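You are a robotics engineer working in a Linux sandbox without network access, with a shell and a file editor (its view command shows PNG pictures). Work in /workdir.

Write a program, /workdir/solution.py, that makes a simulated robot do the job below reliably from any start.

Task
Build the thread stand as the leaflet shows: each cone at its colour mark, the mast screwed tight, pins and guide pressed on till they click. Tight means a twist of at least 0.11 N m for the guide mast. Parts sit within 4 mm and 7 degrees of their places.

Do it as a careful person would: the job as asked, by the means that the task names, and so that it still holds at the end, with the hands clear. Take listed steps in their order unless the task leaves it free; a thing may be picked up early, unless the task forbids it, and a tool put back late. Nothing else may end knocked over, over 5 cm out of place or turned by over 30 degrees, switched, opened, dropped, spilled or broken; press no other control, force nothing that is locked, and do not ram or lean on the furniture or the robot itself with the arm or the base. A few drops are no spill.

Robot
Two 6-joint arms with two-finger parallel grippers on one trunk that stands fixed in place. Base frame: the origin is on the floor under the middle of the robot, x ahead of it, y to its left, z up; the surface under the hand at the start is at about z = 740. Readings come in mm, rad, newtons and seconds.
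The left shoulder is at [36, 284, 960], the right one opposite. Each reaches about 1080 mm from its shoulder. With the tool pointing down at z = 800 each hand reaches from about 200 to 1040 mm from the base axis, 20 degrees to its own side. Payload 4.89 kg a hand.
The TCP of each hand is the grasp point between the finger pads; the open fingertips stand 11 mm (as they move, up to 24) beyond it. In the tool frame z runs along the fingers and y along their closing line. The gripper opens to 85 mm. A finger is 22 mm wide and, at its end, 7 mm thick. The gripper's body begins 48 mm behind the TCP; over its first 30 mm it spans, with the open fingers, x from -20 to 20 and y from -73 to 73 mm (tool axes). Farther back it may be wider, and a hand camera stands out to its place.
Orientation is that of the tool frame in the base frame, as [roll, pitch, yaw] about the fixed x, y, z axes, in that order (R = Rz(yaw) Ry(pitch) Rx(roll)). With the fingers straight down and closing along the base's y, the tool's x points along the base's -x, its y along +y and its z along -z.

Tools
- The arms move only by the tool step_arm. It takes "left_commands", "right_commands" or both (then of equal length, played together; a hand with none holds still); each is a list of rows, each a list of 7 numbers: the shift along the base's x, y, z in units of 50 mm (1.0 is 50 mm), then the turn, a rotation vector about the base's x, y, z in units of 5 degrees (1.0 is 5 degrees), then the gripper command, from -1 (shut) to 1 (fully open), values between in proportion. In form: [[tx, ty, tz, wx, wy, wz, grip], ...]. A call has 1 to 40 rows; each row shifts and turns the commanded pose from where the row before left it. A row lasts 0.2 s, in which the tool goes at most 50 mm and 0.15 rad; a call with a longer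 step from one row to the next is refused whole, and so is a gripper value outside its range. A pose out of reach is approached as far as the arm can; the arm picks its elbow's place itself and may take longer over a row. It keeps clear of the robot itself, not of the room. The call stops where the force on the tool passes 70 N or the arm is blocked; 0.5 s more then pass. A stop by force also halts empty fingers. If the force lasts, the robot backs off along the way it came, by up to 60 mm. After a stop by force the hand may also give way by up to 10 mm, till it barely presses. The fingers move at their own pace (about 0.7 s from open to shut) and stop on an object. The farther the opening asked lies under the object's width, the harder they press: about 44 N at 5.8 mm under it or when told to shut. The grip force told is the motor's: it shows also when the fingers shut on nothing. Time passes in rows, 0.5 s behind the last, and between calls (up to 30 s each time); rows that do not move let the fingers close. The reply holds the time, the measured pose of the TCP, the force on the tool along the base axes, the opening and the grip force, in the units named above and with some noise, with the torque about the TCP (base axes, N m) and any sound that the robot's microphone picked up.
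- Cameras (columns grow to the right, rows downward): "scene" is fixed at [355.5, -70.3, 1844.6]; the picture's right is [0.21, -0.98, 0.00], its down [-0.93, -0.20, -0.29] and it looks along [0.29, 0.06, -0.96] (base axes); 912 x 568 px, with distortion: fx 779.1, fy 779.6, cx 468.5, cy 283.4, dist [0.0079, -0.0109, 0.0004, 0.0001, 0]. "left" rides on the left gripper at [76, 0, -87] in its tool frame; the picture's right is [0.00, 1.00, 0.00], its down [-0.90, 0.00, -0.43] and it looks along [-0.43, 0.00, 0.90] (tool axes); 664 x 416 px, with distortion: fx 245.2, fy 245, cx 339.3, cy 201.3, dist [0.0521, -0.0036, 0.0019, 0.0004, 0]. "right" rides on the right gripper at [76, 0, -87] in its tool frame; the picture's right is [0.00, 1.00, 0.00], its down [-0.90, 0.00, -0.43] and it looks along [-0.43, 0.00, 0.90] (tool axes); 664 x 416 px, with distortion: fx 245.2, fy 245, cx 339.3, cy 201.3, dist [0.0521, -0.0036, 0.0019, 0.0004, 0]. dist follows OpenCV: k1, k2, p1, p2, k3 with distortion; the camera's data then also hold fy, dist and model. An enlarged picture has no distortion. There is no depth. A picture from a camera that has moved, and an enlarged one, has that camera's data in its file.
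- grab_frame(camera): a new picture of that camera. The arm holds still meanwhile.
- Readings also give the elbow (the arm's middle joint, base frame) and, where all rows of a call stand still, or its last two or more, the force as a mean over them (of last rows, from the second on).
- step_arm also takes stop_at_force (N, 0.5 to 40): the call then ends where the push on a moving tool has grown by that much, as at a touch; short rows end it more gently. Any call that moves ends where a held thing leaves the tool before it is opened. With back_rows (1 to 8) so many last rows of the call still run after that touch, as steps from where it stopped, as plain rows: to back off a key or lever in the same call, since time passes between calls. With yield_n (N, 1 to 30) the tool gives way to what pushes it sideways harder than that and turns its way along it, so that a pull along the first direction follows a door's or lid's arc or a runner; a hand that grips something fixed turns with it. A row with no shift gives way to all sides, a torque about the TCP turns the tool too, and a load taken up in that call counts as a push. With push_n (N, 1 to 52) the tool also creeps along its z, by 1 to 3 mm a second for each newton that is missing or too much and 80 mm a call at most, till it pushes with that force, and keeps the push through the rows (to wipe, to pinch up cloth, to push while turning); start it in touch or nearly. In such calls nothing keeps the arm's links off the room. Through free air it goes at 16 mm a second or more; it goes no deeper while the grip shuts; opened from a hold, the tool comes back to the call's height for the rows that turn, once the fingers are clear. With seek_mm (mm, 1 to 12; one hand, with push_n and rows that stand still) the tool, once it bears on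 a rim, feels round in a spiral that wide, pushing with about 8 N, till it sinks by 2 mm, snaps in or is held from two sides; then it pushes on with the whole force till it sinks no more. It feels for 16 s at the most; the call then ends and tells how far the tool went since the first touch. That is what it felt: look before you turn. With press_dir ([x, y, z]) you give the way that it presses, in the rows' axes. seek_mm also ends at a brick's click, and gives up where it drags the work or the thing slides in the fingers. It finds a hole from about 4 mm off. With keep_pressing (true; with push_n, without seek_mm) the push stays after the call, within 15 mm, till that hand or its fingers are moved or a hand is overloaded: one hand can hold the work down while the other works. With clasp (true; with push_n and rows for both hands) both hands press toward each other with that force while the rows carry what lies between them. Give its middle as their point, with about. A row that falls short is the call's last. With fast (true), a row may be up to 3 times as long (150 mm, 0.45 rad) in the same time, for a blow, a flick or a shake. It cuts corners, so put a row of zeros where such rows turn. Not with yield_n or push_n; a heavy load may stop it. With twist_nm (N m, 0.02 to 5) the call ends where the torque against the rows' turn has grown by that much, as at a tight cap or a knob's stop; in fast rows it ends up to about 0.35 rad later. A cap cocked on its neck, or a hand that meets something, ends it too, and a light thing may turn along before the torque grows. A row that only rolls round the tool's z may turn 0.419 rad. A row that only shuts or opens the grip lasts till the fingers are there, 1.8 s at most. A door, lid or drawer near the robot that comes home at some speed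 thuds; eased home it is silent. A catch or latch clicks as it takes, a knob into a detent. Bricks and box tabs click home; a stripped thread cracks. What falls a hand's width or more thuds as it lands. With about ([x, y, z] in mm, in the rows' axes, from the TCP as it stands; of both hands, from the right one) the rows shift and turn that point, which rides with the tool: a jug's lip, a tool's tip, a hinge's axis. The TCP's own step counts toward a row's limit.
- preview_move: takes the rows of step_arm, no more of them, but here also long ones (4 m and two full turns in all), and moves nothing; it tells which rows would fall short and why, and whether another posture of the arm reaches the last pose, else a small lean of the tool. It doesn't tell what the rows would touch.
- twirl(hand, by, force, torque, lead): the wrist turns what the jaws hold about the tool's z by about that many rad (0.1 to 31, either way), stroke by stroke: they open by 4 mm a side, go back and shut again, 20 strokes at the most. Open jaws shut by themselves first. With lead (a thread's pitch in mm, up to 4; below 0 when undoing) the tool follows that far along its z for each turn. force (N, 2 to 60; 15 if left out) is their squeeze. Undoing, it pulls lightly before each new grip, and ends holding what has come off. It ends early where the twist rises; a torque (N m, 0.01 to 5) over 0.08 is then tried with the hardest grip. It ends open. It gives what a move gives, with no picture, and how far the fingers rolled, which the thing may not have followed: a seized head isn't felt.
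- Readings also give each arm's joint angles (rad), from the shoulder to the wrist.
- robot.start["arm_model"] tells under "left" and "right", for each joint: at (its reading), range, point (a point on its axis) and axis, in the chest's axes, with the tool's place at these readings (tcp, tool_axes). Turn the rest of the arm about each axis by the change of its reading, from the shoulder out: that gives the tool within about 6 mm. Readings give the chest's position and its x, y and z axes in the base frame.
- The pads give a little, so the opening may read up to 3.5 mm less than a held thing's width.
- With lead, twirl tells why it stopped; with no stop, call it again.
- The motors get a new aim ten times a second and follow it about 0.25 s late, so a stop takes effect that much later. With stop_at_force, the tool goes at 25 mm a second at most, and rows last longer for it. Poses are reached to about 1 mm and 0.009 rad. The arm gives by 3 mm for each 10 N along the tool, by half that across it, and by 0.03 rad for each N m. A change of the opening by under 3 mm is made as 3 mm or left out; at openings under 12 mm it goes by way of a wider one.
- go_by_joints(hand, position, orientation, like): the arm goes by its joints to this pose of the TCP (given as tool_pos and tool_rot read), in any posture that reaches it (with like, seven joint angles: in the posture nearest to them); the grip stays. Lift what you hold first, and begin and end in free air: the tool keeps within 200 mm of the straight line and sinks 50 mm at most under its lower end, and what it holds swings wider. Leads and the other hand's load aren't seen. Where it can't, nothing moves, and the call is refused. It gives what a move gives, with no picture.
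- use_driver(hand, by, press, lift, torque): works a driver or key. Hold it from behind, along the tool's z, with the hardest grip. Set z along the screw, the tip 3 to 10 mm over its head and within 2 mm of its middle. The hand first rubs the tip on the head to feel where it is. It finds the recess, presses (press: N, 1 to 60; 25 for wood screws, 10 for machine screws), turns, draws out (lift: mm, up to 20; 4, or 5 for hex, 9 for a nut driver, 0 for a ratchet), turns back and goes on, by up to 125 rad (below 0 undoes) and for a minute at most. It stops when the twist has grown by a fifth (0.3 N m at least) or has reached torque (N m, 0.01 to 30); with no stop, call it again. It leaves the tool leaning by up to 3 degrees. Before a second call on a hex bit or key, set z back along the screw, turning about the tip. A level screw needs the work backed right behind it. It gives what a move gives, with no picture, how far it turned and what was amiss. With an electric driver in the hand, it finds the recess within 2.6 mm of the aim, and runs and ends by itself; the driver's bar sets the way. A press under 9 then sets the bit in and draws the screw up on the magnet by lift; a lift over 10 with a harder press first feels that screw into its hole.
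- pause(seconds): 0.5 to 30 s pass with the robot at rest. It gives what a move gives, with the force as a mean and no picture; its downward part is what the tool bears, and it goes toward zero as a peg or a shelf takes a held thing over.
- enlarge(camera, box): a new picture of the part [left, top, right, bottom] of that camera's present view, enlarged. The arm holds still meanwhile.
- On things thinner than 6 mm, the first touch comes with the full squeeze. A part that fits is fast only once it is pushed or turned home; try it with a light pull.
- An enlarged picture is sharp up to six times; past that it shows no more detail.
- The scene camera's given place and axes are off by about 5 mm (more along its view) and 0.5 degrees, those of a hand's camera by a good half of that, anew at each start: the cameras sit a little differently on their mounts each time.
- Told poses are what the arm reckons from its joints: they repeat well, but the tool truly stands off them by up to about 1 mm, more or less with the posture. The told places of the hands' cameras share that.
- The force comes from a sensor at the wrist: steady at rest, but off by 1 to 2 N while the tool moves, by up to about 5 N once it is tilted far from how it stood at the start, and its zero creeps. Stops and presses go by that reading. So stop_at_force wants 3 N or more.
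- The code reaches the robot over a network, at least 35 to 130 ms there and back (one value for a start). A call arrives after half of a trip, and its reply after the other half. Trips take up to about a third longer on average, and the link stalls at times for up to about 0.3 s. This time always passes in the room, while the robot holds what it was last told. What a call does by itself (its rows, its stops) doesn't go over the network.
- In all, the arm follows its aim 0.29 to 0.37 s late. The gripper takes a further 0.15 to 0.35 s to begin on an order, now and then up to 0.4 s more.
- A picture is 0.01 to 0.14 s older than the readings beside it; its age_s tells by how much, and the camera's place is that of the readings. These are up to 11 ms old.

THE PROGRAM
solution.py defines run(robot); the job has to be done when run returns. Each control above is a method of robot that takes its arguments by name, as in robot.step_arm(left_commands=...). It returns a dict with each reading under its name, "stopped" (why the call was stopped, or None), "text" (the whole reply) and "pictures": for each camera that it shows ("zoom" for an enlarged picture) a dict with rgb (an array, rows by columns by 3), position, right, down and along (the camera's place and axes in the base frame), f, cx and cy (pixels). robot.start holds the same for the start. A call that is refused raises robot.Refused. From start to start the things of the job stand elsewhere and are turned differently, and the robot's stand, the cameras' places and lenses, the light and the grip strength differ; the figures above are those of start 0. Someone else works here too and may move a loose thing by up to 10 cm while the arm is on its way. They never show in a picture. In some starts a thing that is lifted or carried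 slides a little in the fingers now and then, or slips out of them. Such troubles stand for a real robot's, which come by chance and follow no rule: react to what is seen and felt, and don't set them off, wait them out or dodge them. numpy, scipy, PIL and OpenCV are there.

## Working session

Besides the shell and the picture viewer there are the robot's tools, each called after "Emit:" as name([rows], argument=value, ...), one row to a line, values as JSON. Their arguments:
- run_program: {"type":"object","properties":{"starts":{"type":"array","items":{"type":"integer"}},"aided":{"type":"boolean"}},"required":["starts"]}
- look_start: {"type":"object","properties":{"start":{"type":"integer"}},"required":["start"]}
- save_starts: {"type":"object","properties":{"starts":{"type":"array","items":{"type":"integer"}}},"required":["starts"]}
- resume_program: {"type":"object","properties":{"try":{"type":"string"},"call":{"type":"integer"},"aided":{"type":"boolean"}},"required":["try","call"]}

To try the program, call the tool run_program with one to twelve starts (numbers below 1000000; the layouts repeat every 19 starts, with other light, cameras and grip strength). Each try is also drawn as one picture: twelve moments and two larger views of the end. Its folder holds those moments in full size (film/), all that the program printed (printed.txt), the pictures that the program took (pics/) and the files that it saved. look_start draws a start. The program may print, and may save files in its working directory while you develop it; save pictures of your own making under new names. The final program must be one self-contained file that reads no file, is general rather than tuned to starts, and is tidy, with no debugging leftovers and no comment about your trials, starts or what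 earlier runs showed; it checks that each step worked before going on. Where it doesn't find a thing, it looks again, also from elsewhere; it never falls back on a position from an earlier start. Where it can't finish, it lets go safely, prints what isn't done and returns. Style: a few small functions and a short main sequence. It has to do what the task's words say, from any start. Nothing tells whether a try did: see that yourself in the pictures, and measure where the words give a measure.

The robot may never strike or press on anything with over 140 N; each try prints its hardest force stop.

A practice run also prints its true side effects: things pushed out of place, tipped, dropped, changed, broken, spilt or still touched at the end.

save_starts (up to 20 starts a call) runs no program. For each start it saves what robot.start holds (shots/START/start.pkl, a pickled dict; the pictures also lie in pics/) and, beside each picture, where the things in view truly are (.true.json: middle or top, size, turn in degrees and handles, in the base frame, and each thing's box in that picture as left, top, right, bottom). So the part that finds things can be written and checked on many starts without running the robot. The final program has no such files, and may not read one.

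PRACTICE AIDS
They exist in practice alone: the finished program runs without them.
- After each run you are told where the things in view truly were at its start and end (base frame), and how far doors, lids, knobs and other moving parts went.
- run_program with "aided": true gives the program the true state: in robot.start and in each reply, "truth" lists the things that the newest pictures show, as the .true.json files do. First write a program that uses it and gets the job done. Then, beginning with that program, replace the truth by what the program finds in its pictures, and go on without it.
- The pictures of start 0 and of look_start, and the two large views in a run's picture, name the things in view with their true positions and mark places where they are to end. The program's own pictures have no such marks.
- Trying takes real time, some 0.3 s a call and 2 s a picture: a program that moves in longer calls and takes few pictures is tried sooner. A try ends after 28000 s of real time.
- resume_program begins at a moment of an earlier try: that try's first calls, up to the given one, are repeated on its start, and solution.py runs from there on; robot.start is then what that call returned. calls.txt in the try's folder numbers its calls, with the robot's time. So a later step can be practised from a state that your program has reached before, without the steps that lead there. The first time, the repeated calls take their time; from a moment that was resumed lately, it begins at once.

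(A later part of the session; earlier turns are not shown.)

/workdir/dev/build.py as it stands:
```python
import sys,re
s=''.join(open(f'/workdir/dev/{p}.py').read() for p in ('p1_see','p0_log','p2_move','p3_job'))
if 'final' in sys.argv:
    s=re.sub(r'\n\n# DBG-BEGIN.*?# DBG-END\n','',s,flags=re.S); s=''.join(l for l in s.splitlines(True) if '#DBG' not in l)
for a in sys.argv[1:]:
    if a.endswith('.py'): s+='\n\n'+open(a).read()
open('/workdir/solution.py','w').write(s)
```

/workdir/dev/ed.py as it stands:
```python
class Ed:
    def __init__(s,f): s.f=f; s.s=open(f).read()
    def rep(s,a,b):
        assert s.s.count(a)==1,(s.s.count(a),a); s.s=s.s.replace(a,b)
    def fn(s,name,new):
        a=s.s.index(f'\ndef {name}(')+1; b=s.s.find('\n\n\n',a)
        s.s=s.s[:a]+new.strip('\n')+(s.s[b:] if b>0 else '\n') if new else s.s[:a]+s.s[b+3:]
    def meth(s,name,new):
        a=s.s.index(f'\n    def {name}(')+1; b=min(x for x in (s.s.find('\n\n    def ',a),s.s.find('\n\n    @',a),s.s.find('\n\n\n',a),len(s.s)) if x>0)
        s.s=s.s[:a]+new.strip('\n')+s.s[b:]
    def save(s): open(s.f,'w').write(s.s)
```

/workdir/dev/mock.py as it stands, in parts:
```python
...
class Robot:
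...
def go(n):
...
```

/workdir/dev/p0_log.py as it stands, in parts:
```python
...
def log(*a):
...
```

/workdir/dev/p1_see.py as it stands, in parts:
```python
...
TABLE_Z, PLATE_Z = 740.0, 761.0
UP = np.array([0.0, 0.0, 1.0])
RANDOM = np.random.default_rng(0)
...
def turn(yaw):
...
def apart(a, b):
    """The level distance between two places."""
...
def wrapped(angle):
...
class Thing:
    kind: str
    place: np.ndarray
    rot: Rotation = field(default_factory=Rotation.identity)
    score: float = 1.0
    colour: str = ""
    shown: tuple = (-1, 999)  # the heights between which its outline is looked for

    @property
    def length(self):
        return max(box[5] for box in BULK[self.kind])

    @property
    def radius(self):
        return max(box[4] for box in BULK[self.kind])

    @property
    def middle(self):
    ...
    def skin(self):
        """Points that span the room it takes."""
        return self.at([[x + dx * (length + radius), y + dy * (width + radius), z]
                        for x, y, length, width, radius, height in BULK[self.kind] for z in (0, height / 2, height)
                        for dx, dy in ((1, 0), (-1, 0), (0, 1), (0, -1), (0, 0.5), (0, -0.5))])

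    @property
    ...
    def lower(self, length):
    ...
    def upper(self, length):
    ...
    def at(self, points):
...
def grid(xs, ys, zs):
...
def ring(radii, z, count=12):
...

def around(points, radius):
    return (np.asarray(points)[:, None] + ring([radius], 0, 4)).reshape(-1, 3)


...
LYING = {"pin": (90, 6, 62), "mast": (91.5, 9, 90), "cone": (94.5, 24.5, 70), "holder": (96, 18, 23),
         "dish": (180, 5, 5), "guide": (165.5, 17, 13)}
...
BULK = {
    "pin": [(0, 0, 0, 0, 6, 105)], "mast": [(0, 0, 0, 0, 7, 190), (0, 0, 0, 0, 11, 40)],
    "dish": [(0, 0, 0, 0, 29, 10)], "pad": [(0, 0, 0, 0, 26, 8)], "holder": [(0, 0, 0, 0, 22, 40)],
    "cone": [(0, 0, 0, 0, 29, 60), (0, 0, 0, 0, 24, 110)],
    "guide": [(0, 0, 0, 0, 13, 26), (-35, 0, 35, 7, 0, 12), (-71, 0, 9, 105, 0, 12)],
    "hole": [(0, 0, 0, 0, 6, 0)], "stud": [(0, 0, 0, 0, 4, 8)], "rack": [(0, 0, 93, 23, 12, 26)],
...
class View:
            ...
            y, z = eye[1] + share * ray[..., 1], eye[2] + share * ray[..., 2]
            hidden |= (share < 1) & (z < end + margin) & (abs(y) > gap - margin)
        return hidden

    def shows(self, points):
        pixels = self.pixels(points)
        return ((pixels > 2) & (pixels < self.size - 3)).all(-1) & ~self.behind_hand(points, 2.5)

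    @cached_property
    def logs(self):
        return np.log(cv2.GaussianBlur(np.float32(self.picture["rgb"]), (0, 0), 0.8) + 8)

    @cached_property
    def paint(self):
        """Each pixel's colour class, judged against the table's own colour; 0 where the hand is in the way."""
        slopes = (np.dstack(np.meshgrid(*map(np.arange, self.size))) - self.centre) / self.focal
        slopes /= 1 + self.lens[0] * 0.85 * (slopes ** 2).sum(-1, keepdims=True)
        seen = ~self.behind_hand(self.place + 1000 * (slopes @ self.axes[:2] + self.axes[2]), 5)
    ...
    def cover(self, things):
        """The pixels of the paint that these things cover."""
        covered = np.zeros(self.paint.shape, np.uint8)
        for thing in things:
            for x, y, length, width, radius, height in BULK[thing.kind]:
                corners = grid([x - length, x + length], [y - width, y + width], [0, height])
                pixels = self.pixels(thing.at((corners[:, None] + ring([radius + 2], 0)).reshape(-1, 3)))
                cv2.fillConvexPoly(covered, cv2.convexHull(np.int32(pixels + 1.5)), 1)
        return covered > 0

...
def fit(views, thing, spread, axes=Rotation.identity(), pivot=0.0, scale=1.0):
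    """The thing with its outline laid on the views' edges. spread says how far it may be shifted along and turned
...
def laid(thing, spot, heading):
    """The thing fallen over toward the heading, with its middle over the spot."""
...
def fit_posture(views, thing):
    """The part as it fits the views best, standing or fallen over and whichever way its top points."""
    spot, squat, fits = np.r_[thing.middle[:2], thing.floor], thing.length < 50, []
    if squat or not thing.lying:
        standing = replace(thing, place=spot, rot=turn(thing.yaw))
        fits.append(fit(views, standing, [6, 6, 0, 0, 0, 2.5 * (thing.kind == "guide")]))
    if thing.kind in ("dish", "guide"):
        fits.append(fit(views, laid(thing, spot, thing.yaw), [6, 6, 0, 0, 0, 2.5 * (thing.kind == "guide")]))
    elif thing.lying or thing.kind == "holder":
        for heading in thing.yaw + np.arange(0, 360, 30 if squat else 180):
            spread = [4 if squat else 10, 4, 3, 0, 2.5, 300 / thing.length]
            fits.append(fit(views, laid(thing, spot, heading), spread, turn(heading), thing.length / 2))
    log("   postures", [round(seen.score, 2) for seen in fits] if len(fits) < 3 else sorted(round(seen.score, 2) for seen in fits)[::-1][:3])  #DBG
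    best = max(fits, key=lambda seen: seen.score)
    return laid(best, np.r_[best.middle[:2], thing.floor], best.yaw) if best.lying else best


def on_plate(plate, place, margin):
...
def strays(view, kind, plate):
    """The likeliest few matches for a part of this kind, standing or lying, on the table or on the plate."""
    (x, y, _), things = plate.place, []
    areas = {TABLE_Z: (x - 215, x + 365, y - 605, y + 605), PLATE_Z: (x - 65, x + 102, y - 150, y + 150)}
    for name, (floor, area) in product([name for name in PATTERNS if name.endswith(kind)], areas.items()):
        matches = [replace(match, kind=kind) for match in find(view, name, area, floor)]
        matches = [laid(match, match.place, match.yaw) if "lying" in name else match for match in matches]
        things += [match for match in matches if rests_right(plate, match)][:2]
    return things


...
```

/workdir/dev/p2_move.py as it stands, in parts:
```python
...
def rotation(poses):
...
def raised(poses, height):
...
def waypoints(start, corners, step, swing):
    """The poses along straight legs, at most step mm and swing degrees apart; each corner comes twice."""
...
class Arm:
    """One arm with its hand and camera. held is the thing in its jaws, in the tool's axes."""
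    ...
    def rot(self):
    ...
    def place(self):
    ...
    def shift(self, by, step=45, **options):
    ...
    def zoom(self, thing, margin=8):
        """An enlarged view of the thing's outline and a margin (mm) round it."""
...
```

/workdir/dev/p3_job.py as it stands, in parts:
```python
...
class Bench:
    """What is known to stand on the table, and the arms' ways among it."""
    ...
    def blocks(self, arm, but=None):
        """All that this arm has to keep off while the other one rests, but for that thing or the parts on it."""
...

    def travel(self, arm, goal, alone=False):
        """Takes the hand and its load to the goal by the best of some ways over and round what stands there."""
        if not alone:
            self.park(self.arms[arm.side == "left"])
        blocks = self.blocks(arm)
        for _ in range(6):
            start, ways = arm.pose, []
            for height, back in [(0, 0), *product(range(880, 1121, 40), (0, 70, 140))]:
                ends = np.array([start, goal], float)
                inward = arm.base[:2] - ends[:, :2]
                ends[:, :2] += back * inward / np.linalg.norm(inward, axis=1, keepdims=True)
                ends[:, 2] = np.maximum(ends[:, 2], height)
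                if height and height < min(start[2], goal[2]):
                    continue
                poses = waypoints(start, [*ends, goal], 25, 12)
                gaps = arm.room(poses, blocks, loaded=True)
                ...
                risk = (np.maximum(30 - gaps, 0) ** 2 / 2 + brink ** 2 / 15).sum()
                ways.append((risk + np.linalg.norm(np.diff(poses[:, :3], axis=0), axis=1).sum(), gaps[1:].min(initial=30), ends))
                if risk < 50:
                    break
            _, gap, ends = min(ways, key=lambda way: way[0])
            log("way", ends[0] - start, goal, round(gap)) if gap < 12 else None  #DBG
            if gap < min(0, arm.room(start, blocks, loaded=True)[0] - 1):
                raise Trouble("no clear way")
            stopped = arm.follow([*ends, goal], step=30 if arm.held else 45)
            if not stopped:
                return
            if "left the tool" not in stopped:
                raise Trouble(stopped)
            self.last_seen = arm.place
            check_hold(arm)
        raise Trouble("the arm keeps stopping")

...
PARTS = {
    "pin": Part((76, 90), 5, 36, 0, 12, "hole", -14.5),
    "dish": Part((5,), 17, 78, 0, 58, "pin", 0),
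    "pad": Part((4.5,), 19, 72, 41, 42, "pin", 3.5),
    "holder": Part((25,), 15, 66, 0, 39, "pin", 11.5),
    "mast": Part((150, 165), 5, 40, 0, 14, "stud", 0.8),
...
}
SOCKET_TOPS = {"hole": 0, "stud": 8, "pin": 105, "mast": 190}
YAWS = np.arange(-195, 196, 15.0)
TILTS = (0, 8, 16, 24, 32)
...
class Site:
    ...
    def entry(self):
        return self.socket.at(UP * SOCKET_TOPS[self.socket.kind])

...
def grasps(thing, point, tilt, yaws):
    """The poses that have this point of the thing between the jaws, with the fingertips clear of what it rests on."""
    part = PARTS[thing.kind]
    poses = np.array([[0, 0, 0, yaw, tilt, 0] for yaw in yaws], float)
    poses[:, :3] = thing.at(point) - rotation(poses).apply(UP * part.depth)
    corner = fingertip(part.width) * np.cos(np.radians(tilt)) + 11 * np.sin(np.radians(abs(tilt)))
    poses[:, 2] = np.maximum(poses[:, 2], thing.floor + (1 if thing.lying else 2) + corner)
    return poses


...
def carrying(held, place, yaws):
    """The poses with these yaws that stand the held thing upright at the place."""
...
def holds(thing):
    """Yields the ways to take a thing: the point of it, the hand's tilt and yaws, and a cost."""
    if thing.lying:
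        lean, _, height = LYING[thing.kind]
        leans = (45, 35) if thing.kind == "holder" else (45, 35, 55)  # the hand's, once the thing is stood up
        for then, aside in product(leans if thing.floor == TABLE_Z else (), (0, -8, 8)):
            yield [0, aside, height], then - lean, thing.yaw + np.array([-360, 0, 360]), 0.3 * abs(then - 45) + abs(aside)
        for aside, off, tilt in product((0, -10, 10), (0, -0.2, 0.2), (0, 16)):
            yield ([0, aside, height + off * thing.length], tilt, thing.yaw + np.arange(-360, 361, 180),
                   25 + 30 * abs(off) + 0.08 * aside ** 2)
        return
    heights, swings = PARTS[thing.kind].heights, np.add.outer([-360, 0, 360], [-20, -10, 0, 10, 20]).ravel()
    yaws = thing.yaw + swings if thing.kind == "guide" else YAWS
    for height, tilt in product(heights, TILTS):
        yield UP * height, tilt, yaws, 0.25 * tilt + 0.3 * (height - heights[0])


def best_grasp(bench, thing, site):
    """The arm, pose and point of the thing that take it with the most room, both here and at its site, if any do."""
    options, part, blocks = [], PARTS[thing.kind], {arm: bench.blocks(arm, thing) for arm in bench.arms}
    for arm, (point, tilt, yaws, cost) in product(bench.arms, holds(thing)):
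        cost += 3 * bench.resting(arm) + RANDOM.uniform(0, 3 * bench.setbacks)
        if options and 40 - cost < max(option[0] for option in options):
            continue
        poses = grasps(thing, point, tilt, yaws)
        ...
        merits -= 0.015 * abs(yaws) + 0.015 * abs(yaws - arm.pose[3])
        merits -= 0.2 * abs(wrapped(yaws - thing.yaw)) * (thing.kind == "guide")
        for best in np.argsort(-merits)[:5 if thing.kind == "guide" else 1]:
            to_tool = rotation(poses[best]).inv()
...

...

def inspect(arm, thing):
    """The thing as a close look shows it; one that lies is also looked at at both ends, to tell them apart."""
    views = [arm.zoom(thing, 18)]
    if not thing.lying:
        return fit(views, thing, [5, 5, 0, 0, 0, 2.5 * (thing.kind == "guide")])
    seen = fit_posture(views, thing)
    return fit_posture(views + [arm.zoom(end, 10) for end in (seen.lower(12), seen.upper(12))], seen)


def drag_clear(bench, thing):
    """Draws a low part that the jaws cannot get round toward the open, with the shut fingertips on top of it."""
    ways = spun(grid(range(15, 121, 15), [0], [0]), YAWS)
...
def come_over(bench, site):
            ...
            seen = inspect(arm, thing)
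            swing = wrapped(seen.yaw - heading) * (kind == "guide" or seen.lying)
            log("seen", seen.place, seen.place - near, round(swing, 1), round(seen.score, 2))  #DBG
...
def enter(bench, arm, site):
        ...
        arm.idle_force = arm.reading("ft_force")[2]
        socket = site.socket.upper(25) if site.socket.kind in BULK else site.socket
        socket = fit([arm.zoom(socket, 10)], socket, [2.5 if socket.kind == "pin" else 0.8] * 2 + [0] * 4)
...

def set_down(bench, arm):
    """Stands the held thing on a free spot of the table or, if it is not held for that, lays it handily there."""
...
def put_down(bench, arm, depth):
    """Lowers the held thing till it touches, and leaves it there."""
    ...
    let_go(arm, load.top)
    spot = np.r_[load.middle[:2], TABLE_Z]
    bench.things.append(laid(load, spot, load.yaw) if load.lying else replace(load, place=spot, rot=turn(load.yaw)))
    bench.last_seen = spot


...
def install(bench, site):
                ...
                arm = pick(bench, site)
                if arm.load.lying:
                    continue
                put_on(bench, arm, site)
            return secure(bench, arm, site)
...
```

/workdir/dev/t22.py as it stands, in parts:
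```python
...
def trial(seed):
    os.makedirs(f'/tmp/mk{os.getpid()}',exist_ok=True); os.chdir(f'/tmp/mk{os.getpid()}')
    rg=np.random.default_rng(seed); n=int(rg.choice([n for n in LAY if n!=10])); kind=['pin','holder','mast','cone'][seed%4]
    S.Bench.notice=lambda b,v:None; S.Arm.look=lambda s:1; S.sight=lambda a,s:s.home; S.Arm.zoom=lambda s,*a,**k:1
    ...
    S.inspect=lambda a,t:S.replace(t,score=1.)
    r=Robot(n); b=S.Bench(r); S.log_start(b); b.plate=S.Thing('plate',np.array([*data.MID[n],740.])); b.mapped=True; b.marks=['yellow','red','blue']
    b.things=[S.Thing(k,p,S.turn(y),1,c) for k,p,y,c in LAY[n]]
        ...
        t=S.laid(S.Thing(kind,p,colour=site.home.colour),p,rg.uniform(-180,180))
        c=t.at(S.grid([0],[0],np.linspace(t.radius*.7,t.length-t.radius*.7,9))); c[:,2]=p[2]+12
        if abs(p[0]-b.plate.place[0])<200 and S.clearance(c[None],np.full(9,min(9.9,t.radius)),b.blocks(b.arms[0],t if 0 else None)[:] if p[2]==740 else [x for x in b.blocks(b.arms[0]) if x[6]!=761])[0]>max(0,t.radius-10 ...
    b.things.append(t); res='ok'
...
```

```bash
cd /workdir/dev && cp p1_see.py /tmp/p1_a.py && cp p2_move.py /tmp/p2_a.py && cp p3_job.py /tmp/p3_a.py && python3 - <<'E'
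from ed import Ed
e=Ed('p1_see.py')
e.rep("best = max(fits, key=lambda seen: seen.score)\n    return laid","best = max(fits, key=lambda seen: seen.score - 0.1 * seen.inverted)\n    return laid")
e.rep("(x - 215, x + 365, y - 605, y + 605)","(x - 232, x + 365, y - 620, y + 620)")
e.save()
e=Ed('p3_job.py')
e.rep('''SOCKET_TOPS = {"hole": 0, "stud": 8, "pin": 105, "mast": 190}\n''','')
e.rep("UP * SOCKET_TOPS[self.socket.kind]","UP * self.socket.length")
e.rep("site.socket.upper(25) if site.socket.kind in BULK else site.socket","site.socket.upper(25)")
e.rep("rotation(poses).apply(UP * part.depth)","rotation(poses).apply(UP * (8.5 if thing.inverted else part.depth))")
e.rep('''    if thing.lying:
        lean, _, height = LYING[thing.kind]
''','''    if thing.inverted:
        yaws = thing.yaw + np.array([-180, 180]) if thing.kind == "guide" else YAWS
        yield UP * LYING[thing.kind][2], 44, yaws, 0
        yield UP * LYING[thing.kind][2], 0, np.r_[yaws, thing.yaw], 25
        return
    if thing.lying:
        lean, _, height = LYING[thing.kind]
''')
e.rep('''        merits -= 0.2 * abs(wrapped(yaws - thing.yaw)) * (thing.kind == "guide")
''','''        merits -= 0.2 * abs(wrapped(yaws - thing.yaw)) * (thing.kind == "guide" and not thing.lying)
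''')
e.fn('inspect','''
def inspect(arm, thing):
    """The thing as a close look shows it; one on its side is also looked at at both ends, to tell them apart."""
    views = [arm.zoom(thing, 18)]
    if not thing.lying and thing.kind not in ("dish", "guide"):
        return fit(views, thing, [5, 5, 0, 0, 0, 0])
    seen = fit_posture(views, thing)
    if seen.sideways:
        seen = fit_posture(views + [arm.zoom(end, 10) for end in (seen.lower(12), seen.upper(12))], seen)
    return seen
''')
e.rep('''swing = wrapped(seen.yaw - heading) * (kind == "guide" or seen.lying)''','''swing = wrapped(seen.yaw - heading) * (kind == "guide" or seen.sideways)''')
e.fn('set_down','''
def resting_poses(arm, place):
    """The poses that leave the held thing at the place: standing if it is held for that, on edge so that it tips
    the right way up if it is upside down, else lying handily, with the pose that then takes it again."""
    load, top = arm.load, arm.held.rot.apply(UP)
    if top[2] < -0.5:
        return carrying(arm.held, place, [0])
    if load.inverted and top[0] > 0.55:
        pose = np.r_[place, -60 * arm.sign, -70, 0]
        return [raised(pose, -rotation(pose).apply(arm.held.skin)[:, 2].min())]
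    rest = laid(load, place, 110 * arm.sign)
    held, yaw = replace(arm.held, rot=arm.held.rot * rest.rot.inv()), wrapped(arm.pose[3] + rest.yaw - load.yaw)
    point, tilt, yaws, _ = next(holds(rest))
    return [carrying(held, rest.place, [yaw])[0], grasps(rest, point, tilt, [min(yaws, key=abs)])[0]]


def set_down(bench, arm):
    """Leaves the held thing on a free spot of the table."""
    arm.shift(UP * np.clip(900 - arm.load.place[2], 0, 120), step=10, stop_at_force=15)
    load, middle = arm.load, bench.plate.place
    poses = resting_poses(arm, middle)
    shifts = np.pad(grid(range(-170, 151, 32), range(-512, 513, 32), [0]), ((0, 0), (0, 3)))
    room = [arm.room(raised(pose + shifts, height), bench.blocks(arm), PARTS[load.kind].wide, loaded=not index)
            for index, pose in enumerate(poses) for height in (0, 50, 110)]
    merits = 10 * np.minimum(np.min(room, 0), 35) - np.linalg.norm(middle + shifts[:, :3] - load.middle, axis=1)
    bench.travel(arm, raised(poses[0] + shifts[merits.argmax()], 25))
    put_down(bench, arm, 35)
''')
e.rep('''    spot = np.r_[load.middle[:2], TABLE_Z]
    bench.things.append(laid(load, spot, load.yaw) if load.lying else replace(load, place=spot, rot=turn(load.yaw)))
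    bench.last_seen = spot
''','''    spot = bench.last_seen = np.r_[load.middle[:2], TABLE_Z]
    if not load.lying:
        bench.things.append(replace(load, place=spot, rot=turn(load.yaw)))
    elif load.inverted or load.kind not in ("dish", "guide"):
        bench.things.append(laid(load, spot, load.yaw))
''')
e.rep('''                if arm.load.lying:
                    continue
''','''                if arm.load.lying or arm.load.length < 50 and on_plate(bench.plate, arm.load.place, arm.load.radius):
                    continue  # it lay or may have leant on something, so it is first set down on the table
''')
e.save()
E
grep -n "yaw" p3_job.py | grep -n "load.yaw\|thing.yaw"; python3 build.py; python3 mock.py 0 3
```

```text
11:175:                log("stray", kind, match.middle, round(match.score, 2), "->", thing.lying, thing.middle, round(thing.yaw), round(thing.score, 2), thing.colour, self.gaps(thing, [0 * UP], 30))  #DBG
33:322:        yaws = thing.yaw + np.array([-180, 180]) if thing.kind == "guide" else YAWS
35:324:        yield UP * LYING[thing.kind][2], 0, np.r_[yaws, thing.yaw], 25
36:330:            yield [0, aside, height], then - lean, thing.yaw + np.array([-360, 0, 360]), 0.3 * abs(then - 45) + abs(aside)
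37:332:            yield ([0, aside, height + off * thing.length], tilt, thing.yaw + np.arange(-360, 361, 180),
38:336:    yaws = thing.yaw + swings if thing.kind == "guide" else YAWS
43:352:        merits -= 0.2 * abs(wrapped(yaws - thing.yaw)) * (thing.kind == "guide" and not thing.lying)
48:437:        bench.last_seen, near, heading = thing.middle, thing.place, thing.yaw
57:714:    held, yaw = replace(arm.held, rot=arm.held.rot * rest.rot.inv()), wrapped(arm.pose[3] + rest.yaw - load.yaw)
60:742:        bench.things.append(replace(load, place=spot, rot=turn(load.yaw)))
61:744:        bench.things.append(laid(load, spot, load.yaw))

0 sim 428 calls 213 cpu 3 ['4', '4'] pinL0:39 pinL0:38 pinL16:33 disL0:40 disL0:39 disL0:39 padL0:40 padL0:40 padL0:40 holR0:37 holR0:40 holR0:40 masR8:38 conR0:39 conR0:39 conR0:38 guiR0:40
    ['mast right [0.00 0.00 0.00] [0.00 0.00 0.00] 1.0']

3 sim 434 calls 214 cpu 2 ['4', '4'] pinL0:39 pinL0:38 pinL16:33 disL0:38 disL0:39 disL0:39 padL0:40 padL0:40 padL0:40 holL8:36 holR8:33 holR16:34 masL0:37 conR0:36 conR0:39 conR0:38 guiR0:36
    ['mast left [0.00 0.00 0.00] [0.00 0.00 0.00] 1.0']
```

```bash
cd /workdir/dev && python3 - <<'E'
from ed import Ed
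e=Ed('p3_job.py')
e.rep('''    if load.inverted and top[0] > 0.55:''','''    if load.kind in ("dish", "guide") and top[0] > 0.55:''')
e.save()
s=open('t22.py').read()
s=s.replace("kind=['pin','holder','mast','cone'][seed%4]","KS=args[1].split(','); kind=KS[seed%len(KS)]")
s=s.replace("    r=Robot(n); b=","    S.Bench.follow_plate=lambda b,t:None; S.Bench.search=lambda b,k,y:b.things.append(S.Thing(k,np.r_[b.last_seen[:2],740.],S.turn(b.fy)))\n    r=Robot(n); b=").replace("b.mapped=True;","b.mapped=True; b.fy=rg.uniform(-180,180);")
s=s.replace("Pool(4)","Pool(2)")
open('t22.py','w').write(s)
E
python3 build.py; time python3 t22.py 160 dish,guide
```

```text
Counter({('dish', 'ok', 2): 56, ('guide', 'ok', 2): 25, ('guide', 'ok', 3): 25, ('dish', 'ok', 3): 14, ('guide', 'ok', 4): 12, ('dish', 'no clear way', 1): 10, ('guide', 'no arm can get at the guide', 4): 3, ('guide', 'ok', 5): 3, ('guide', 'no clear way', 4): 2, ('guide', 'no clear way', 5): 1, ('guide', 'ok', 12): 1, ('guide', 'no clear way', 10): 1, ('guide', 'ok', 8): 1, ('guide', 'no clear way', 2): 1, ('guide', 'no clear way', 14): 1, ('guide', 'no clear way', 3): 1, ('guide', 'no clear way', 1): 1, ('guide', 'ok', 6): 1, ('guide', 'no clear way', 6): 1})
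guide ok ('44', '0', '44', '0') 8 [66.0, -97.0, 21.0] -146 [] 3
guide ok ('44', '0', '44', '0') 7 [102.0, 278.0, 0.0] 55 [] 5
dish no clear way ('44',) 8 [72.0, -77.0, 21.0] 117 ['no clear way'] 10
guide no clear way ('44', '44', '44', '44') 9 [125.0, 12.0, 0.0] -152 ['no clear way'] 13
dish no clear way ('44',) 1 [-153.0, -497.0, 0.0] 51 ['no clear way'] 14
dish no clear way ('44',) 4 [126.0, -192.0, 0.0] -32 ['no clear way'] 24
guide no clear way ('44', '0', '0', '0') 5 [-38.0, -387.0, 0.0] -179 ['no clear way'] 25
guide no arm can get at th ('44', '44', '44', '44') 12 [-5.0, 50.0, 21.0] -43 ['no arm can get at the guide'] 29
dish ok ('44', '0', '0') 9 [-181.0, 285.0, 0.0] 62 ['no clear way'] 32
dish no clear way ('44',) 2 [-39.0, -87.0, 21.0] -38 ['no clear way'] 38
guide ok ('44', '44', '44', '44') 12 [58.0, 73.0, 21.0] -98 ['the next guide is not to be found'] 39
guide ok ('44', '44', '0', '44') 5 [-44.0, -154.0, 0.0] 31 [] 43
guide ok ('44', '44', '0', '44') 12 [49.0, 90.0, 21.0] 34 [] 45
guide ok ('44', '44', '44', '8') 4 [29.0, 213.0, 0.0] 103 [] 51
guide ok ('44', '44', '0', '44') 8 [113.0, 87.0, 0.0] -52 [] 67
dish no clear way ('44',) 7 [187.0, -190.0, 0.0] -162 ['no clear way'] 70
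guide no clear way ('44', '44', '44', '44') 12 [76.0, 59.0, 21.0] -107 ['the next guide is not to be found'] 71
guide ok ('44', '44', '44', '0') 9 [-22.0, 50.0, 21.0] -168 [] 73
guide ok ('44', '44', '44', '44') 7 [65.0, 74.0, 21.0] 156 [] 75
guide ok ('44', '0', '44', '8') 1 [65.0, -90.0, 21.0] -149 [] 79
guide no clear way ('0', '44') 8 [151.0, 37.0, 0.0] -33 ['no clear way'] 83
guide ok ('44', '0', '44', '0') 6 [194.0, -176.0, 0.0] 153 [] 87
dish ok ('44', '0', '0') 5 [-96.0, 75.0, 0.0] 58 ['no clear way'] 88
guide no clear way ('44', '44', '44', '44') 12 [150.0, 107.0, 0.0] 59 ['the next guide is not to be found'] 93
guide ok ('44', '0', '32') 12 [-95.0, 158.0, 0.0] 155 ['the guide has to be taken another way'] 99
real	0m40.841s
user	1m12.687s
sys	0m3.834s
```

```bash
cd /workdir/dev && python3 - <<'E'
s=open('t22.py').read()
s=s.replace("c[:,2]=p[2]+12\n","c=t.at(S.grid([-71],np.linspace(-100,100,7),[0]).tolist()+[[0,0,0],[-35,0,0]]) if kind=='guide' else c; c[:,2]=p[2]+12\n")
s=s.replace("R=Pool(2).map(trial,range(int(args[0])))","if len(args)>2:\n    trial(int(args[2])); print(open('log.txt').read()[-1500:]); sys.exit()\nR=Pool(2).map(trial,range(int(args[0])))")
open('t22.py','w').write(s)
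E
python3 t22.py 1 dish,guide 14; python3 t22.py 1 dish,guide 24;  python3 t22.py 1 dish,guide 10
```

```text
   0.0 grasp dish right [598.96 -527.13 762.70 -60.00  44.00  0.00] 34
   5.2 seen [601.92 -532.24 750.00] [0.00 0.00 0.00] 0.0 1.0
   9.4 low [0.00 0.00 0.00 0.00 -0.00 0.00] [0.00 0.00 0.00] 1.0
  17.0 way [0.00 0.00 0.00 0.00 0.00 0.00] [649.00 -547.00 789.98  60.00 -70.00  0.00] -16
  17.0 TROUBLE no clear way
  17.8 way [0.00 0.00 0.00 0.00 0.00 0.00] [649.00 -547.00 789.98  60.00 -70.00  0.00] -16
  17.8 TROUBLE no clear way
  18.6 way [0.00 0.00 0.00 0.00 0.00 0.00] [649.00 -547.00 789.98  60.00 -70.00  0.00] -16
  18.6 TROUBLE no clear way
  19.4 way [0.00 0.00 0.00 0.00 0.00 0.00] [649.00 -547.00 789.98  60.00 -70.00  0.00] -16
  19.4 TROUBLE no clear way

   0.0 grasp dish right [831.33 -270.85 762.70 -90.00  44.00  0.00] 33
   6.0 seen [831.33 -276.75 750.00] [0.00 0.00 0.00] 0.0 1.0
  10.2 low [0.00 0.00 0.00 0.00 0.00 -0.00] [0.00 0.00 0.00] 1.0
  17.8 way [-137.45 -26.60  0.00  0.00  0.00  0.00] [759.00 -341.00 787.59  60.00 -70.00  0.00] -2
  17.8 TROUBLE no clear way
  18.6 way [-137.45 -26.60  0.00  0.00  0.00  0.00] [759.00 -341.00 787.59  60.00 -70.00  0.00] -2
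  18.6 TROUBLE no clear way
  19.4 way [-137.45 -26.60  0.00  0.00  0.00  0.00] [759.00 -341.00 787.59  60.00 -70.00  0.00] -2
  19.4 TROUBLE no clear way
  20.2 way [-137.45 -26.60  0.00  0.00  0.00  0.00] [759.00 -341.00 787.59  60.00 -70.00  0.00] -2
  20.2 TROUBLE no clear way

   0.0 grasp dish left [778.80 -155.93 783.70 -105.00  44.00  0.00] 22
   6.4 seen [777.27 -161.63 771.00] [0.00 0.00 0.00] 0.0 1.0
  10.6 low [0.00 0.00 0.00 0.00 0.00 0.00] [0.00 0.00 0.00] 1.0
  17.4 way [0.00 0.00 0.00 0.00 0.00 0.00] [535.00 11.00 784.88 -60.00 -70.00  0.00] -1
  17.4 TROUBLE no clear way
  18.2 way [0.00 0.00 0.00 0.00 0.00 0.00] [535.00 11.00 784.88 -60.00 -70.00  0.00] -1
  18.2 TROUBLE no clear way
  19.0 way [0.00 0.00 0.00 0.00 0.00 0.00] [535.00 11.00 784.88 -60.00 -70.00  0.00] -1
  19.0 TROUBLE no clear way
  19.8 way [0.00 0.00 0.00 0.00 0.00 0.00] [535.00 11.00 784.88 -60.00 -70.00  0.00] -1
  19.8 TROUBLE no clear way
```

```bash
cd /workdir/dev && python3 - <<'E'
from ed import Ed
e=Ed('p3_job.py')
e.rep("pose = np.r_[place, -60 * arm.sign, -70, 0]","pose = np.r_[place, 100 * arm.sign, -68, 0]")
e.rep('''    room = [arm.room(raised(pose + shifts, height), bench.blocks(arm), PARTS[load.kind].wide, loaded=not index)
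            for index, pose in enumerate(poses) for height in (0, 50, 110)]
    merits = 10 * np.minimum(np.min(room, 0), 35) - np.linalg.norm(middle + shifts[:, :3] - load.middle, axis=1)
''','''    swing = np.linspace(np.r_[poses[0][:3], arm.pose[3:]], poses[0], 4)
    checks = [(raised(pose, height), not index) for index, pose in enumerate(poses) for height in (0, 50, 110)]
    room = [arm.room(pose + shifts, bench.blocks(arm), PARTS[load.kind].wide, loaded)
            for pose, loaded in checks + [(raised(pose, 180), True) for pose in swing]]
    merits = 10 * np.minimum(np.min(room, 0), 35) - np.linalg.norm(middle + shifts[:, :3] - load.middle, axis=1)
    merits += RANDOM.uniform(0, 30 * bench.setbacks, len(merits))
''')
e.save()
E
python3 build.py; time python3 t22.py 160 dish,guide | cut -c1-900 | head -14
```

```text
Counter({('dish', 'ok', 2): 65, ('guide', 'ok', 2): 33, ('guide', 'ok', 3): 28, ('dish', 'ok', 3): 11, ('guide', 'ok', 4): 8, ('guide', 'ok', 6): 4, ('dish', 'no clear way', 2): 2, ('guide', 'ok', 7): 1, ('guide', 'ok', 10): 1, ('dish', 'no clear way', 1): 1, ('guide', 'ok', 11): 1, ('guide', 'ok', 5): 1, ('dish', 'no arm can get at the dish', 5): 1, ('guide', 'no clear way', 10): 1, ('guide', 'ok', 8): 1, ('guide', 'no clear way', 1): 1})
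guide ok ('44', '0', '44', '0') 7 [102.0, 278.0, 0.0] 55 [] 5
guide ok ('44', '44', '44', '44') 9 [-19.0, -42.0, 21.0] -22 [] 13
guide ok ('44', '44', '44', '44') 8 [22.0, -138.0, 21.0] 85 ['the next guide is not to be found'] 17
dish no clear way ('44',) 9 [94.0, -188.0, 0.0] 169 ['no clear way'] 18
dish ok ('44', '0') 9 [34.0, -109.0, 21.0] -154 ['no clear way'] 20
guide ok ('44', '0', '44', '8') 12 [82.0, -112.0, 21.0] 104 [] 29
dish ok ('44', '0') 0 [41.0, -104.0, 21.0] 148 ['no clear way'] 34
guide ok ('44', '44', '44', '44') 12 [58.0, 73.0, 21.0] -98 ['the next guide is not to be found'] 39
guide ok ('44', '44', '0', '44') 5 [-44.0, -154.0, 0.0] 31 [] 43
guide ok ('44', '44', '44', '0') 12 [-46.0, -115.0, 21.0] 10 [] 45
dish no arm can get at th ('44', '0', '0', '0') 7 [187.0, -190.0, 0.0] -162 ['no arm can get at the dish'] 70
guide no clear way ('44', '44', '44', '44') 12 [76.0, 59.0, 21.0] -107 ['the next guide is not to be found'] 71
dish no clear way ('0', '44') 2 [47.0, -180.0, 0.0] -107 ['no clear way'] 74
real	1m5.679s
user	1m46.632s
sys	0m18.112s
```

```bash
cd /workdir/dev && for s in 18 74 70 20; do python3 t22.py 1 dish,guide $s | cut -c1-150 | head -7; echo; done
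```

```text
   0.0 grasp dish right [794.01 -326.28 762.70  30.00  44.00  0.00] 22
   4.2 seen [799.12 -323.33 750.00] [0.00 0.00 0.00] 0.0 1.0
   8.4 low [0.00 0.00 0.00 0.00 -0.00 0.00] [0.00 0.00 0.00] 1.0
  16.0 way [0.00 0.00 0.00 0.00 0.00 0.00] [759.00 -327.00 786.05 -100.00 -68.00  0.00] -4
  16.0 TROUBLE no clear way
  16.8 way [0.00 0.00 0.00 0.00 0.00 0.00] [759.00 -327.00 786.05 -100.00 -68.00  0.00] -4
  16.8 TROUBLE no clear way

   0.0 grasp dish right [702.34 -314.57 760.54 105.00  0.00  0.00] -1
   6.2 seen [702.34 -314.57 750.00] [0.00 0.00 0.00] 0.0 1.0
  10.4 low [0.00 0.00 0.00 -0.00 -0.00 0.00] [0.00 0.00 0.00] 1.0
  25.0 set dish [741.00 -487.00 740.00] [-0.00 0.00 -1.00] [741.00 -487.00 750.54 102.00  0.00  0.00]
  27.2 grasp dish right [735.89 -489.95 762.70  30.00  44.00  0.00] 34
  32.0 seen [741.00 -487.00 750.00] [0.00 0.00 0.00] 0.0 1.0
  36.2 low [0.00 0.00 0.00 0.00 -0.00 0.00] [0.00 0.00 0.00] 1.0

   0.0 grasp dish right [838.93 -269.74 762.70 -60.00  44.00  0.00] 29
   5.0 seen [841.88 -274.86 750.00] [0.00 0.00 0.00] 0.0 1.0
   9.2 low [0.00 0.00 0.00 0.00 0.00 0.00] [0.00 0.00 0.00] 1.0
  16.8 way [-68.73 -13.26  7.30  0.00  0.00  0.00] [677.00 -245.00 791.99 -100.00 -68.00  0.00] 2
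  27.6 set dish [679.43 -231.23 756.27] [0.16 0.91 0.37] [677.00 -245.00 756.99 -100.00 -68.00  0.00]
  30.0 grasp dish right [680.23 -226.66 762.00 -90.00  0.00  0.00] -182
  30.0 TROUBLE no arm can get at the dish

   0.0 grasp dish right [743.29 -247.97 783.70 135.00  44.00  0.00] 20
   6.8 seen [739.11 -243.79 771.00] [0.00 0.00 0.00] 0.0 1.0
  11.0 low [0.00 0.00 0.00 0.00 0.00 -0.00] [0.00 0.00 0.00] 1.0
  17.8 way [0.00 0.00 0.00 0.00 0.00 0.00] [759.00 -327.00 791.20 -100.00 -68.00  0.00] -2
  17.8 TROUBLE no clear way
  34.4 set dish [569.43 -249.23 755.48] [0.16 0.91 0.37] [567.00 -263.00 756.20 -100.00 -68.00  -0.00]
  36.8 grasp dish right [570.23 -244.66 762.00 -90.00  0.00  0.00] 37
```

```bash
cd /workdir/dev && python3 - <<'E'
from ed import Ed
e=Ed('p1_see.py')
e.rep('''        return self.at([[x + dx * (length + radius), y + dy * (width + radius), z]
                        for x, y, length, width, radius, height in BULK[self.kind] for z in (0, height / 2, height)
                        for dx, dy in ((1, 0), (-1, 0), (0, 1), (0, -1), (0, 0.5), (0, -0.5))])
''','''        points = [around(grid([x - length, x + length], np.linspace(y - width, y + width, 5), [0, height / 2, height]), radius, 8)
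                  for x, y, length, width, radius, height in BULK[self.kind]]
        return self.at(np.unique(np.concatenate(points), axis=0))
''')
e.rep('''def around(points, radius):
    return (np.asarray(points)[:, None] + ring([radius], 0, 4)).reshape(-1, 3)''','''def around(points, radius, count=4):
    return (np.asarray(points)[:, None] + ring([radius], 0, count)).reshape(-1, 3)''')
e.rep('''        for thing in things:
            for x, y, length, width, radius, height in BULK[thing.kind]:
                corners = grid([x - length, x + length], [y - width, y + width], [0, height])
                pixels = self.pixels(thing.at((corners[:, None] + ring([radius + 2], 0)).reshape(-1, 3)))
''','''        for thing in things:
            for x, y, length, width, radius, height in BULK[thing.kind]:
                corners = grid([x - length, x + length], [y - width, y + width], [0, height])
                pixels = self.pixels(thing.at(around(corners, radius + 2, 12)))
''')
e.rep('''    @property
    def skin(self):''','''    @cached_property
    def skin(self):''')
e.save()
e=Ed('p3_job.py')
e.rep("for height in (0, 50, 110)]","for height in (15, 60, 110)]")
e.save()
E
grep -n "held.place\|held.rot =" p3_job.py; python3 build.py; time python3 t22.py 160 dish,guide | cut -c1-900 | grep -v "guide ok"
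```

```text
298:    offsets = spun([-upright.apply(held.place)], np.subtract(yaws, yaw))[:, 0]
466:    arm.held.place[1] = 0
Counter({('dish', 'ok', 2): 68, ('guide', 'ok', 2): 32, ('guide', 'ok', 3): 28, ('dish', 'ok', 3): 12, ('guide', 'ok', 4): 8, ('guide', 'ok', 6): 4, ('guide', 'no clear way', 1): 2, ('guide', 'ok', 7): 1, ('guide', 'ok', 10): 1, ('guide', 'ok', 11): 1, ('guide', 'ok', 5): 1, ('guide', 'no clear way', 10): 1, ('guide', 'ok', 8): 1})
guide no clear way ('44',) 7 [-129.0, -222.0, 0.0] 84 ['no clear way'] 41
guide no clear way ('44', '44', '44', '44') 12 [76.0, 59.0, 21.0] -107 ['the next guide is not to be found'] 71
guide no clear way ('44',) 12 [-60.0, -198.0, 0.0] -21 ['no clear way'] 93
real	1m12.189s
user	2m3.757s
sys	0m18.655s
```

```bash
cd /workdir/dev && python3 - <<'E'
from ed import Ed
e=Ed('p1_see.py')
e.rep('''    @cached_property
    def skin(self):''','''    @property
    def skin(self):''')
e.save()
E
python3 build.py; for s in 41 93; do python3 t22.py 1 dish,guide $s | cut -c1-150 | head -10; echo; done
```

```text
   0.0 grasp guide left [526.24 -301.25 765.78 -96.31  44.00  0.00] 36
   6.2 seen [525.24 -310.35 769.59] [0.00 0.00 0.00] 0.0 1.0
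  10.4 low [0.00 0.00 0.00 0.00 0.00 -0.00] [0.00 0.00 0.00] 1.0
  17.2 way [0.00 0.00 0.00 0.00 0.00 0.00] [517.00 -277.00 839.23 100.00 -68.00  0.00] -2
  17.2 TROUBLE no clear way
  18.0 way [0.00 0.00 0.00 0.00 0.00 0.00] [517.00 -277.00 839.23 100.00 -68.00  0.00] -2
  18.0 TROUBLE no clear way
  18.8 way [0.00 0.00 0.00 0.00 0.00 0.00] [517.00 -277.00 839.23 100.00 -68.00  0.00] -2
  18.8 TROUBLE no clear way
  19.6 way [0.00 0.00 0.00 0.00 0.00 0.00] [549.00 -277.00 839.23 100.00 -68.00  0.00] 0

   0.0 grasp guide right [750.05 -135.31 765.78 158.57  44.00  0.00] 34
   7.8 seen [741.52 -131.97 769.59] [0.00 0.00 0.00] 0.0 1.0
  12.0 low [0.00 0.00 0.00 0.00 0.00 -0.00] [0.00 0.00 0.00] 1.0
  18.8 way [0.00 0.00 0.00 0.00 0.00 0.00] [667.00 -127.00 839.23 -100.00 -68.00  0.00] -23
  18.8 TROUBLE no clear way
  19.6 way [0.00 0.00 0.00 0.00 0.00 0.00] [667.00 -127.00 839.23 -100.00 -68.00  0.00] -23
  19.6 TROUBLE no clear way
  20.4 way [0.00 0.00 0.00 0.00 0.00 0.00] [667.00 -127.00 839.23 -100.00 -68.00  0.00] -23
  20.4 TROUBLE no clear way
  21.2 way [0.00 0.00 0.00 0.00 0.00 0.00] [667.00 -127.00 839.23 -100.00 -68.00  0.00] -23
```

```bash
cd /workdir/dev && python3 - <<'E'
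from ed import Ed
e=Ed('p3_job.py')
e.rep("def resting_poses(arm, place):","def resting_poses(arm, place, side):")
e.rep("pose = np.r_[place, 100 * arm.sign, -68, 0]","pose = np.r_[place, 100 * side, -68, 0]")
e.rep("rest = laid(load, place, 110 * arm.sign)","rest = laid(load, place, 110 * side)")
e.fn('set_down','''
def set_down(bench, arm):
    """Leaves the held thing on a free spot of the table."""
    arm.shift(UP * np.clip(900 - arm.load.place[2], 0, 120), step=10, stop_at_force=15)
    middle, blocks, options = bench.plate.place, bench.blocks(arm), []
    shifts = np.pad(grid(range(-170, 151, 32), range(-512, 513, 32), [0]), ((0, 0), (0, 3)))
    for side in (arm.sign, -arm.sign):
        poses = resting_poses(arm, middle, side)
        checks = [(raised(pose, height), not index) for index, pose in enumerate(poses) for height in (15, 60, 110)]
        checks += [(raised(pose, 180), True) for pose in np.linspace(np.r_[poses[0][:3], arm.pose[3:]], poses[0], 4)]
        room = np.min([arm.room(pose + shifts, blocks, PARTS[arm.held.kind].wide, loaded) for pose, loaded in checks], 0)
        merits = 10 * np.minimum(room, 35) - np.linalg.norm(middle + shifts[:, :3] - arm.load.middle, axis=1)
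        merits += RANDOM.uniform(0, 30 * bench.setbacks, len(merits)) + 50 * (side == arm.sign)
        options.append((merits.max(), poses[0] + shifts[merits.argmax()]))
    bench.travel(arm, raised(max(options, key=lambda option: option[0])[1], 25))
    put_down(bench, arm, 35)
''')
e.save()
E
python3 build.py; time python3 t22.py 160 dish,guide | cut -c1-900 | grep -v "guide ok"; python3 t22.py 160 pin,holder,mast,cone | cut -c1-700 | grep -v " ok (" 
```

```text
Counter({('dish', 'ok', 2): 68, ('guide', 'ok', 2): 33, ('guide', 'ok', 3): 26, ('dish', 'ok', 3): 11, ('guide', 'ok', 4): 9, ('guide', 'ok', 6): 4, ('guide', 'ok', 7): 1, ('guide', 'ok', 10): 1, ('guide', 'no clear way', 5): 1, ('guide', 'ok', 11): 1, ('guide', 'ok', 5): 1, ('dish', 'no clear way', 2): 1, ('guide', 'no clear way', 10): 1, ('guide', 'ok', 8): 1, ('guide', 'no clear way', 6): 1})
guide no clear way ('44', '0', '0', '0') 5 [-38.0, -387.0, 0.0] -179 ['no clear way'] 25
dish no clear way ('0', '44') 1 [109.0, -213.0, 0.0] 131 ['no clear way'] 60
guide no clear way ('44', '44', '44', '44') 12 [76.0, 59.0, 21.0] -107 ['the next guide is not to be found'] 71
guide no clear way ('0', '44', '0', '0') 3 [13.0, -380.0, 0.0] -15 ['no clear way'] 113
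Counter({('mast', 'ok', 2): 27, ('cone', 'ok', 2): 24, ('holder', 'ok', 3): 22, ('pin', 'ok', 3): 21, ('pin', 'ok', 2): 17, ('holder', 'ok', 2): 14, ('cone', 'ok', 3): 14, ('mast', 'ok', 3): 11, ('pin', 'ok', 5): 2, ('mast', 'ok', 5): 1, ('cone', 'ok', 5): 1, ('holder', 'the next holder is not to be found', 24): 1, ('holder', 'ok', 6): 1, ('mast', 'ok', 4): 1, ('holder', 'ok', 5): 1, ('cone', 'no clear way', 4): 1, ('holder', 'ok', 4): 1})
holder the next holder is n ('-51', '-51', '-51', '-51') 12 [180.0, -39.0, 0.0] -142 ['the next holder is not to be found'] 45
cone no clear way ('-39', '-39', '-39', '-39') 5 [118.0, -384.0, 0.0] -152 ['no clear way'] 111
real	1m43.140s
user	2m49.397s
sys	0m31.823s
```

```bash
cd /workdir/dev && cp p3_job.py /tmp/p3_b.py && cat > t43.py <<'E'
import sys; sys.argv=sys.argv[:1]
from mock import *
import collections,io,contextlib
H=collections.defaultdict(list); G=[]
f0=S.Arm.follow
def follow(arm,corners,step=45,**o):
    if arm.held and step==30:
        P=S.waypoints(arm.pose,corners,30,8); k=arm.held.kind
        z=(P[:,:3]+S.rotation(P).apply(arm.held.place))[:,2]-740
        H[k].append((z[:15].mean(),z.mean(),len(z)))
    return f0(arm,corners,step,**o)
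S.Arm.follow=follow
for n in (0,1,2,3,4,5,6,7,8,9,12):
    with contextlib.redirect_stdout(io.StringIO()) as o: go(n)
    if 'Stopped' in o.getvalue() or 'way' in o.getvalue(): print(n,o.getvalue()[-200:])
print({k:np.mean(v,0).round().tolist() for k,v in H.items()})
E
python3 t43.py
python3 - <<'E'
from ed import Ed
e=Ed('p3_job.py')
e.rep('''            start, ways = arm.pose, []
''','''            start, ways = self.low_run(arm, goal, blocks) if arm.held else arm.pose, []
''')
e.rep("stopped = arm.follow([*ends, goal], step=30 if arm.held else 45)","stopped = arm.follow([start, *ends, goal], step=30 if arm.held else 45)")
e.rep('''    def travel(self, arm, goal, alone=False):''','''    def low_run(self, arm, goal, blocks):
        """How far toward the goal the load can be carried without raising it."""
        level = np.linspace(arm.pose, np.r_[goal[:2], arm.pose[2:]], 20)
        clear = arm.room(level, blocks, loaded=True) > 25
        return level[np.argmin(np.r_[clear[2:], False])] if goal[2] > level[0, 2] else level[0]

    def travel(self, arm, goal, alone=False):''')
e.save()
E
python3 build.py; python3 t43.py
```

```text
1 holR8:35 holR0:40 masL8:35 conR0:37 conR8:36 conR0:39 guiR8:34
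    ['way [0.00 0.00 0.00 0.00 0.00 0.00] [785.00 60.00 897.80  0.00 -0.00  0.00] 3', 'mast left [0.00 0.00 0.00] [0.00 0.00 0.00] 1.0']

4 lL0:40 holR0:37 masR8:38 conR0:40 conR0:39 conR0:38 guiR0:33
    ['way [0.00 0.00 0.00 0.00 0.00 0.00] [731.00 -85.00 913.50  0.00 -0.00  0.00] 4', 'mast right [0.00 0.00 0.00] [0.00 0.00 0.00] 1.0']

5 00 0.00 0.00] [635.00 110.00 897.80  0.00 -0.00 -0.00] 5', 'mast right [0.00 0.00 0.00] [0.00 0.00 0.00] 1.0', 'way [-69.54  7.97 108.04  0.00  0.00  0.00] [632.16 22.28 970.46 15.00 24.00  0.00] 3']

7 0 0.00 0.00 0.00 0.00] [685.00 10.00 897.80  0.00 -0.00 -0.00] 5', 'way [0.00 0.00 0.00 0.00 0.00 0.00] [681.00 -85.00 913.50  0.00 -0.00  0.00] 5', 'mast left [0.00 0.00 0.00] [0.00 0.00 0.00] 1.0']

12 lR8:34 masL8:35 conL32:31 conR16:32 conR8:37 guiR32:31
    ['mast left [0.00 0.00 0.00] [0.00 0.00 0.00] 1.0', 'way [-69.92 -3.43 107.46  0.00  0.00  0.00] [833.68 72.68 971.04 15.00 16.00 -0.00] 5']

{'pin': [102.0, 97.0, 21.0], 'dish': [134.0, 138.0, 20.0], 'pad': [128.0, 130.0, 19.0], 'holder': [121.0, 122.0, 16.0], 'mast': [57.0, 57.0, 9.0], 'cone': [131.0, 135.0, 20.0], 'guide': [193.0, 217.0, 27.0]}
5 lR0:40 masR8:38 conR0:40 conR24:32 conR0:39 guiR0:35
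    ['mast right [0.00 0.00 0.00] [0.00 0.00 0.00] 1.0', 'way [-64.84 -26.38 108.04  0.00  0.00  0.00] [632.16 22.28 970.46 15.00 24.00  0.00] 3']

12 R8:34 masL8:35 conL32:31 conR16:32 conR8:37 guiR32:31
    ['mast left [0.00 0.00 0.00] [0.00 0.00 0.00] 1.0', 'way [-65.91 -23.58 107.46  0.00  0.00  0.00] [833.68 72.68 971.04 15.00 16.00 -0.00] 5']

{'pin': [102.0, 97.0, 21.0], 'dish': [96.0, 114.0, 22.0], 'pad': [96.0, 114.0, 22.0], 'holder': [102.0, 108.0, 18.0], 'mast': [57.0, 57.0, 9.0], 'cone': [97.0, 114.0, 22.0], 'guide': [150.0, 209.0, 32.0]}
```

```bash
cd /workdir/runs && python3 - <<'E'
import glob,re
for d in sorted(glob.glob('01[89]_*')+glob.glob('02[01]_*')):
    L=open(d+'/log.txt').read().split('\n'); step=''
    for i,l in enumerate(L):
        if ' == ' in l: step=l[10:]
        if ' held ' in l:
            s=[float(x) for x in re.findall(r'\] (\d\.\d\d) \|',l)]
            if s and (s[1]<.42 or s[0]-s[1]>.12) and 'guide' not in step: print(d[:3],d[9:],step,l[:150].replace('  ',' '))
E
```

```text
019 209 ('pin', 2)  408.8 held [0.4 -0.4 11.6][-0.1 0.3 0.0] 0.26 | [5.9 -0.5 0.2][-0.3 -4.8 -0.0] 0.23 | 
019 209 ('pin', 2)  433.6 held [0.1 -0.7 11.0][-0.2 0.5 -0.0] 0.24 | [0.1 -0.3 11.5][-0.1 0.1 -0.0] 0.27 | FAR
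019 209 ('pin', 2)  524.5 held [1.2 -0.3 10.8][-0.5 -0.4 -0.0] 0.42 | [5.9 -0.4 0.1][-0.3 -3.2 0.0] 0.31 | 
019 209 ('pin', 2)  555.1 held [3.7 -0.2 9.0][-0.3 -0.3 -0.0] 0.38 | [2.7 -0.0 10.3][-0.2 -0.5 -0.0] 0.32 | FAR
019 213 ('mast', 1)  408.7 held [-0.9 -0.2 -0.2][-0.2 0.5 0.0] 0.39 | [-0.7 0.7 0.0][0.1 0.3 0.0] 0.40 | 
019 214 ('pin', 0)  80.5 held [0.7 1.5 -0.6][0.0 0.4 -0.0] 0.39 | [0.3 1.6 -0.0][0.1 0.2 0.0] 0.41 | 
019 217 ('mast', 1)  511.9 held [4.7 -0.0 -11.8][0.0 -2.9 -0.0] 0.26 | [4.9 0.0 -11.8][0.1 -3.0 -0.0] 0.28 | FAR
019 220 ('pin', 0)  368.5 held [2.1 0.2 1.7][-0.4 -2.1 -0.0] 0.42 | [2.4 0.2 0.0][-0.4 -1.2 0.0] 0.40 | 
021 303 ('pin', 0)  129.4 held [-0.8 -1.1 -1.8][-0.0 0.7 0.0] 0.42 | [8.5 -1.1 0.3][0.0 -5.2 -0.0] 0.36 | 
021 303 ('mast', 1)  658.6 held [-0.6 -1.0 -1.5][0.1 0.3 -0.0] 0.38 | [-1.0 -0.9 -0.0][0.1 -0.1 0.0] 0.41 | 
021 304 ('pin', 0)  75.7 held [-3.5 0.2 6.6][0.1 2.7 0.0] 0.30 | [1.0 1.9 -0.2][-0.1 0.3 -0.0] 0.39 | FAR
021 306 ('pin', 0)  75.3 held [-0.2 -0.7 0.1][-0.0 0.3 0.0] 0.39 | [-0.2 -0.9 -0.0][-0.1 0.4 0.0] 0.37 | 
021 306 ('pin', 1)  104.4 held [0.2 -0.4 -1.1][0.5 0.5 0.0] 0.46 | [0.5 -0.9 -0.0][0.2 -0.3 -0.0] 0.39 | 
021 306 ('mast', 1)  860.5 held [-0.4 -0.5 1.2][-0.1 0.3 -0.0] 0.40 | [-0.1 -0.5 0.1][-0.1 0.9 -0.0] 0.41 | 
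021 307 ('pin', 0)  76.0 held [0.1 -0.4 0.1][-0.0 0.2 -0.0] 0.38 | [0.2 -0.3 0.0][0.1 0.3 -0.0] 0.38 | 
```

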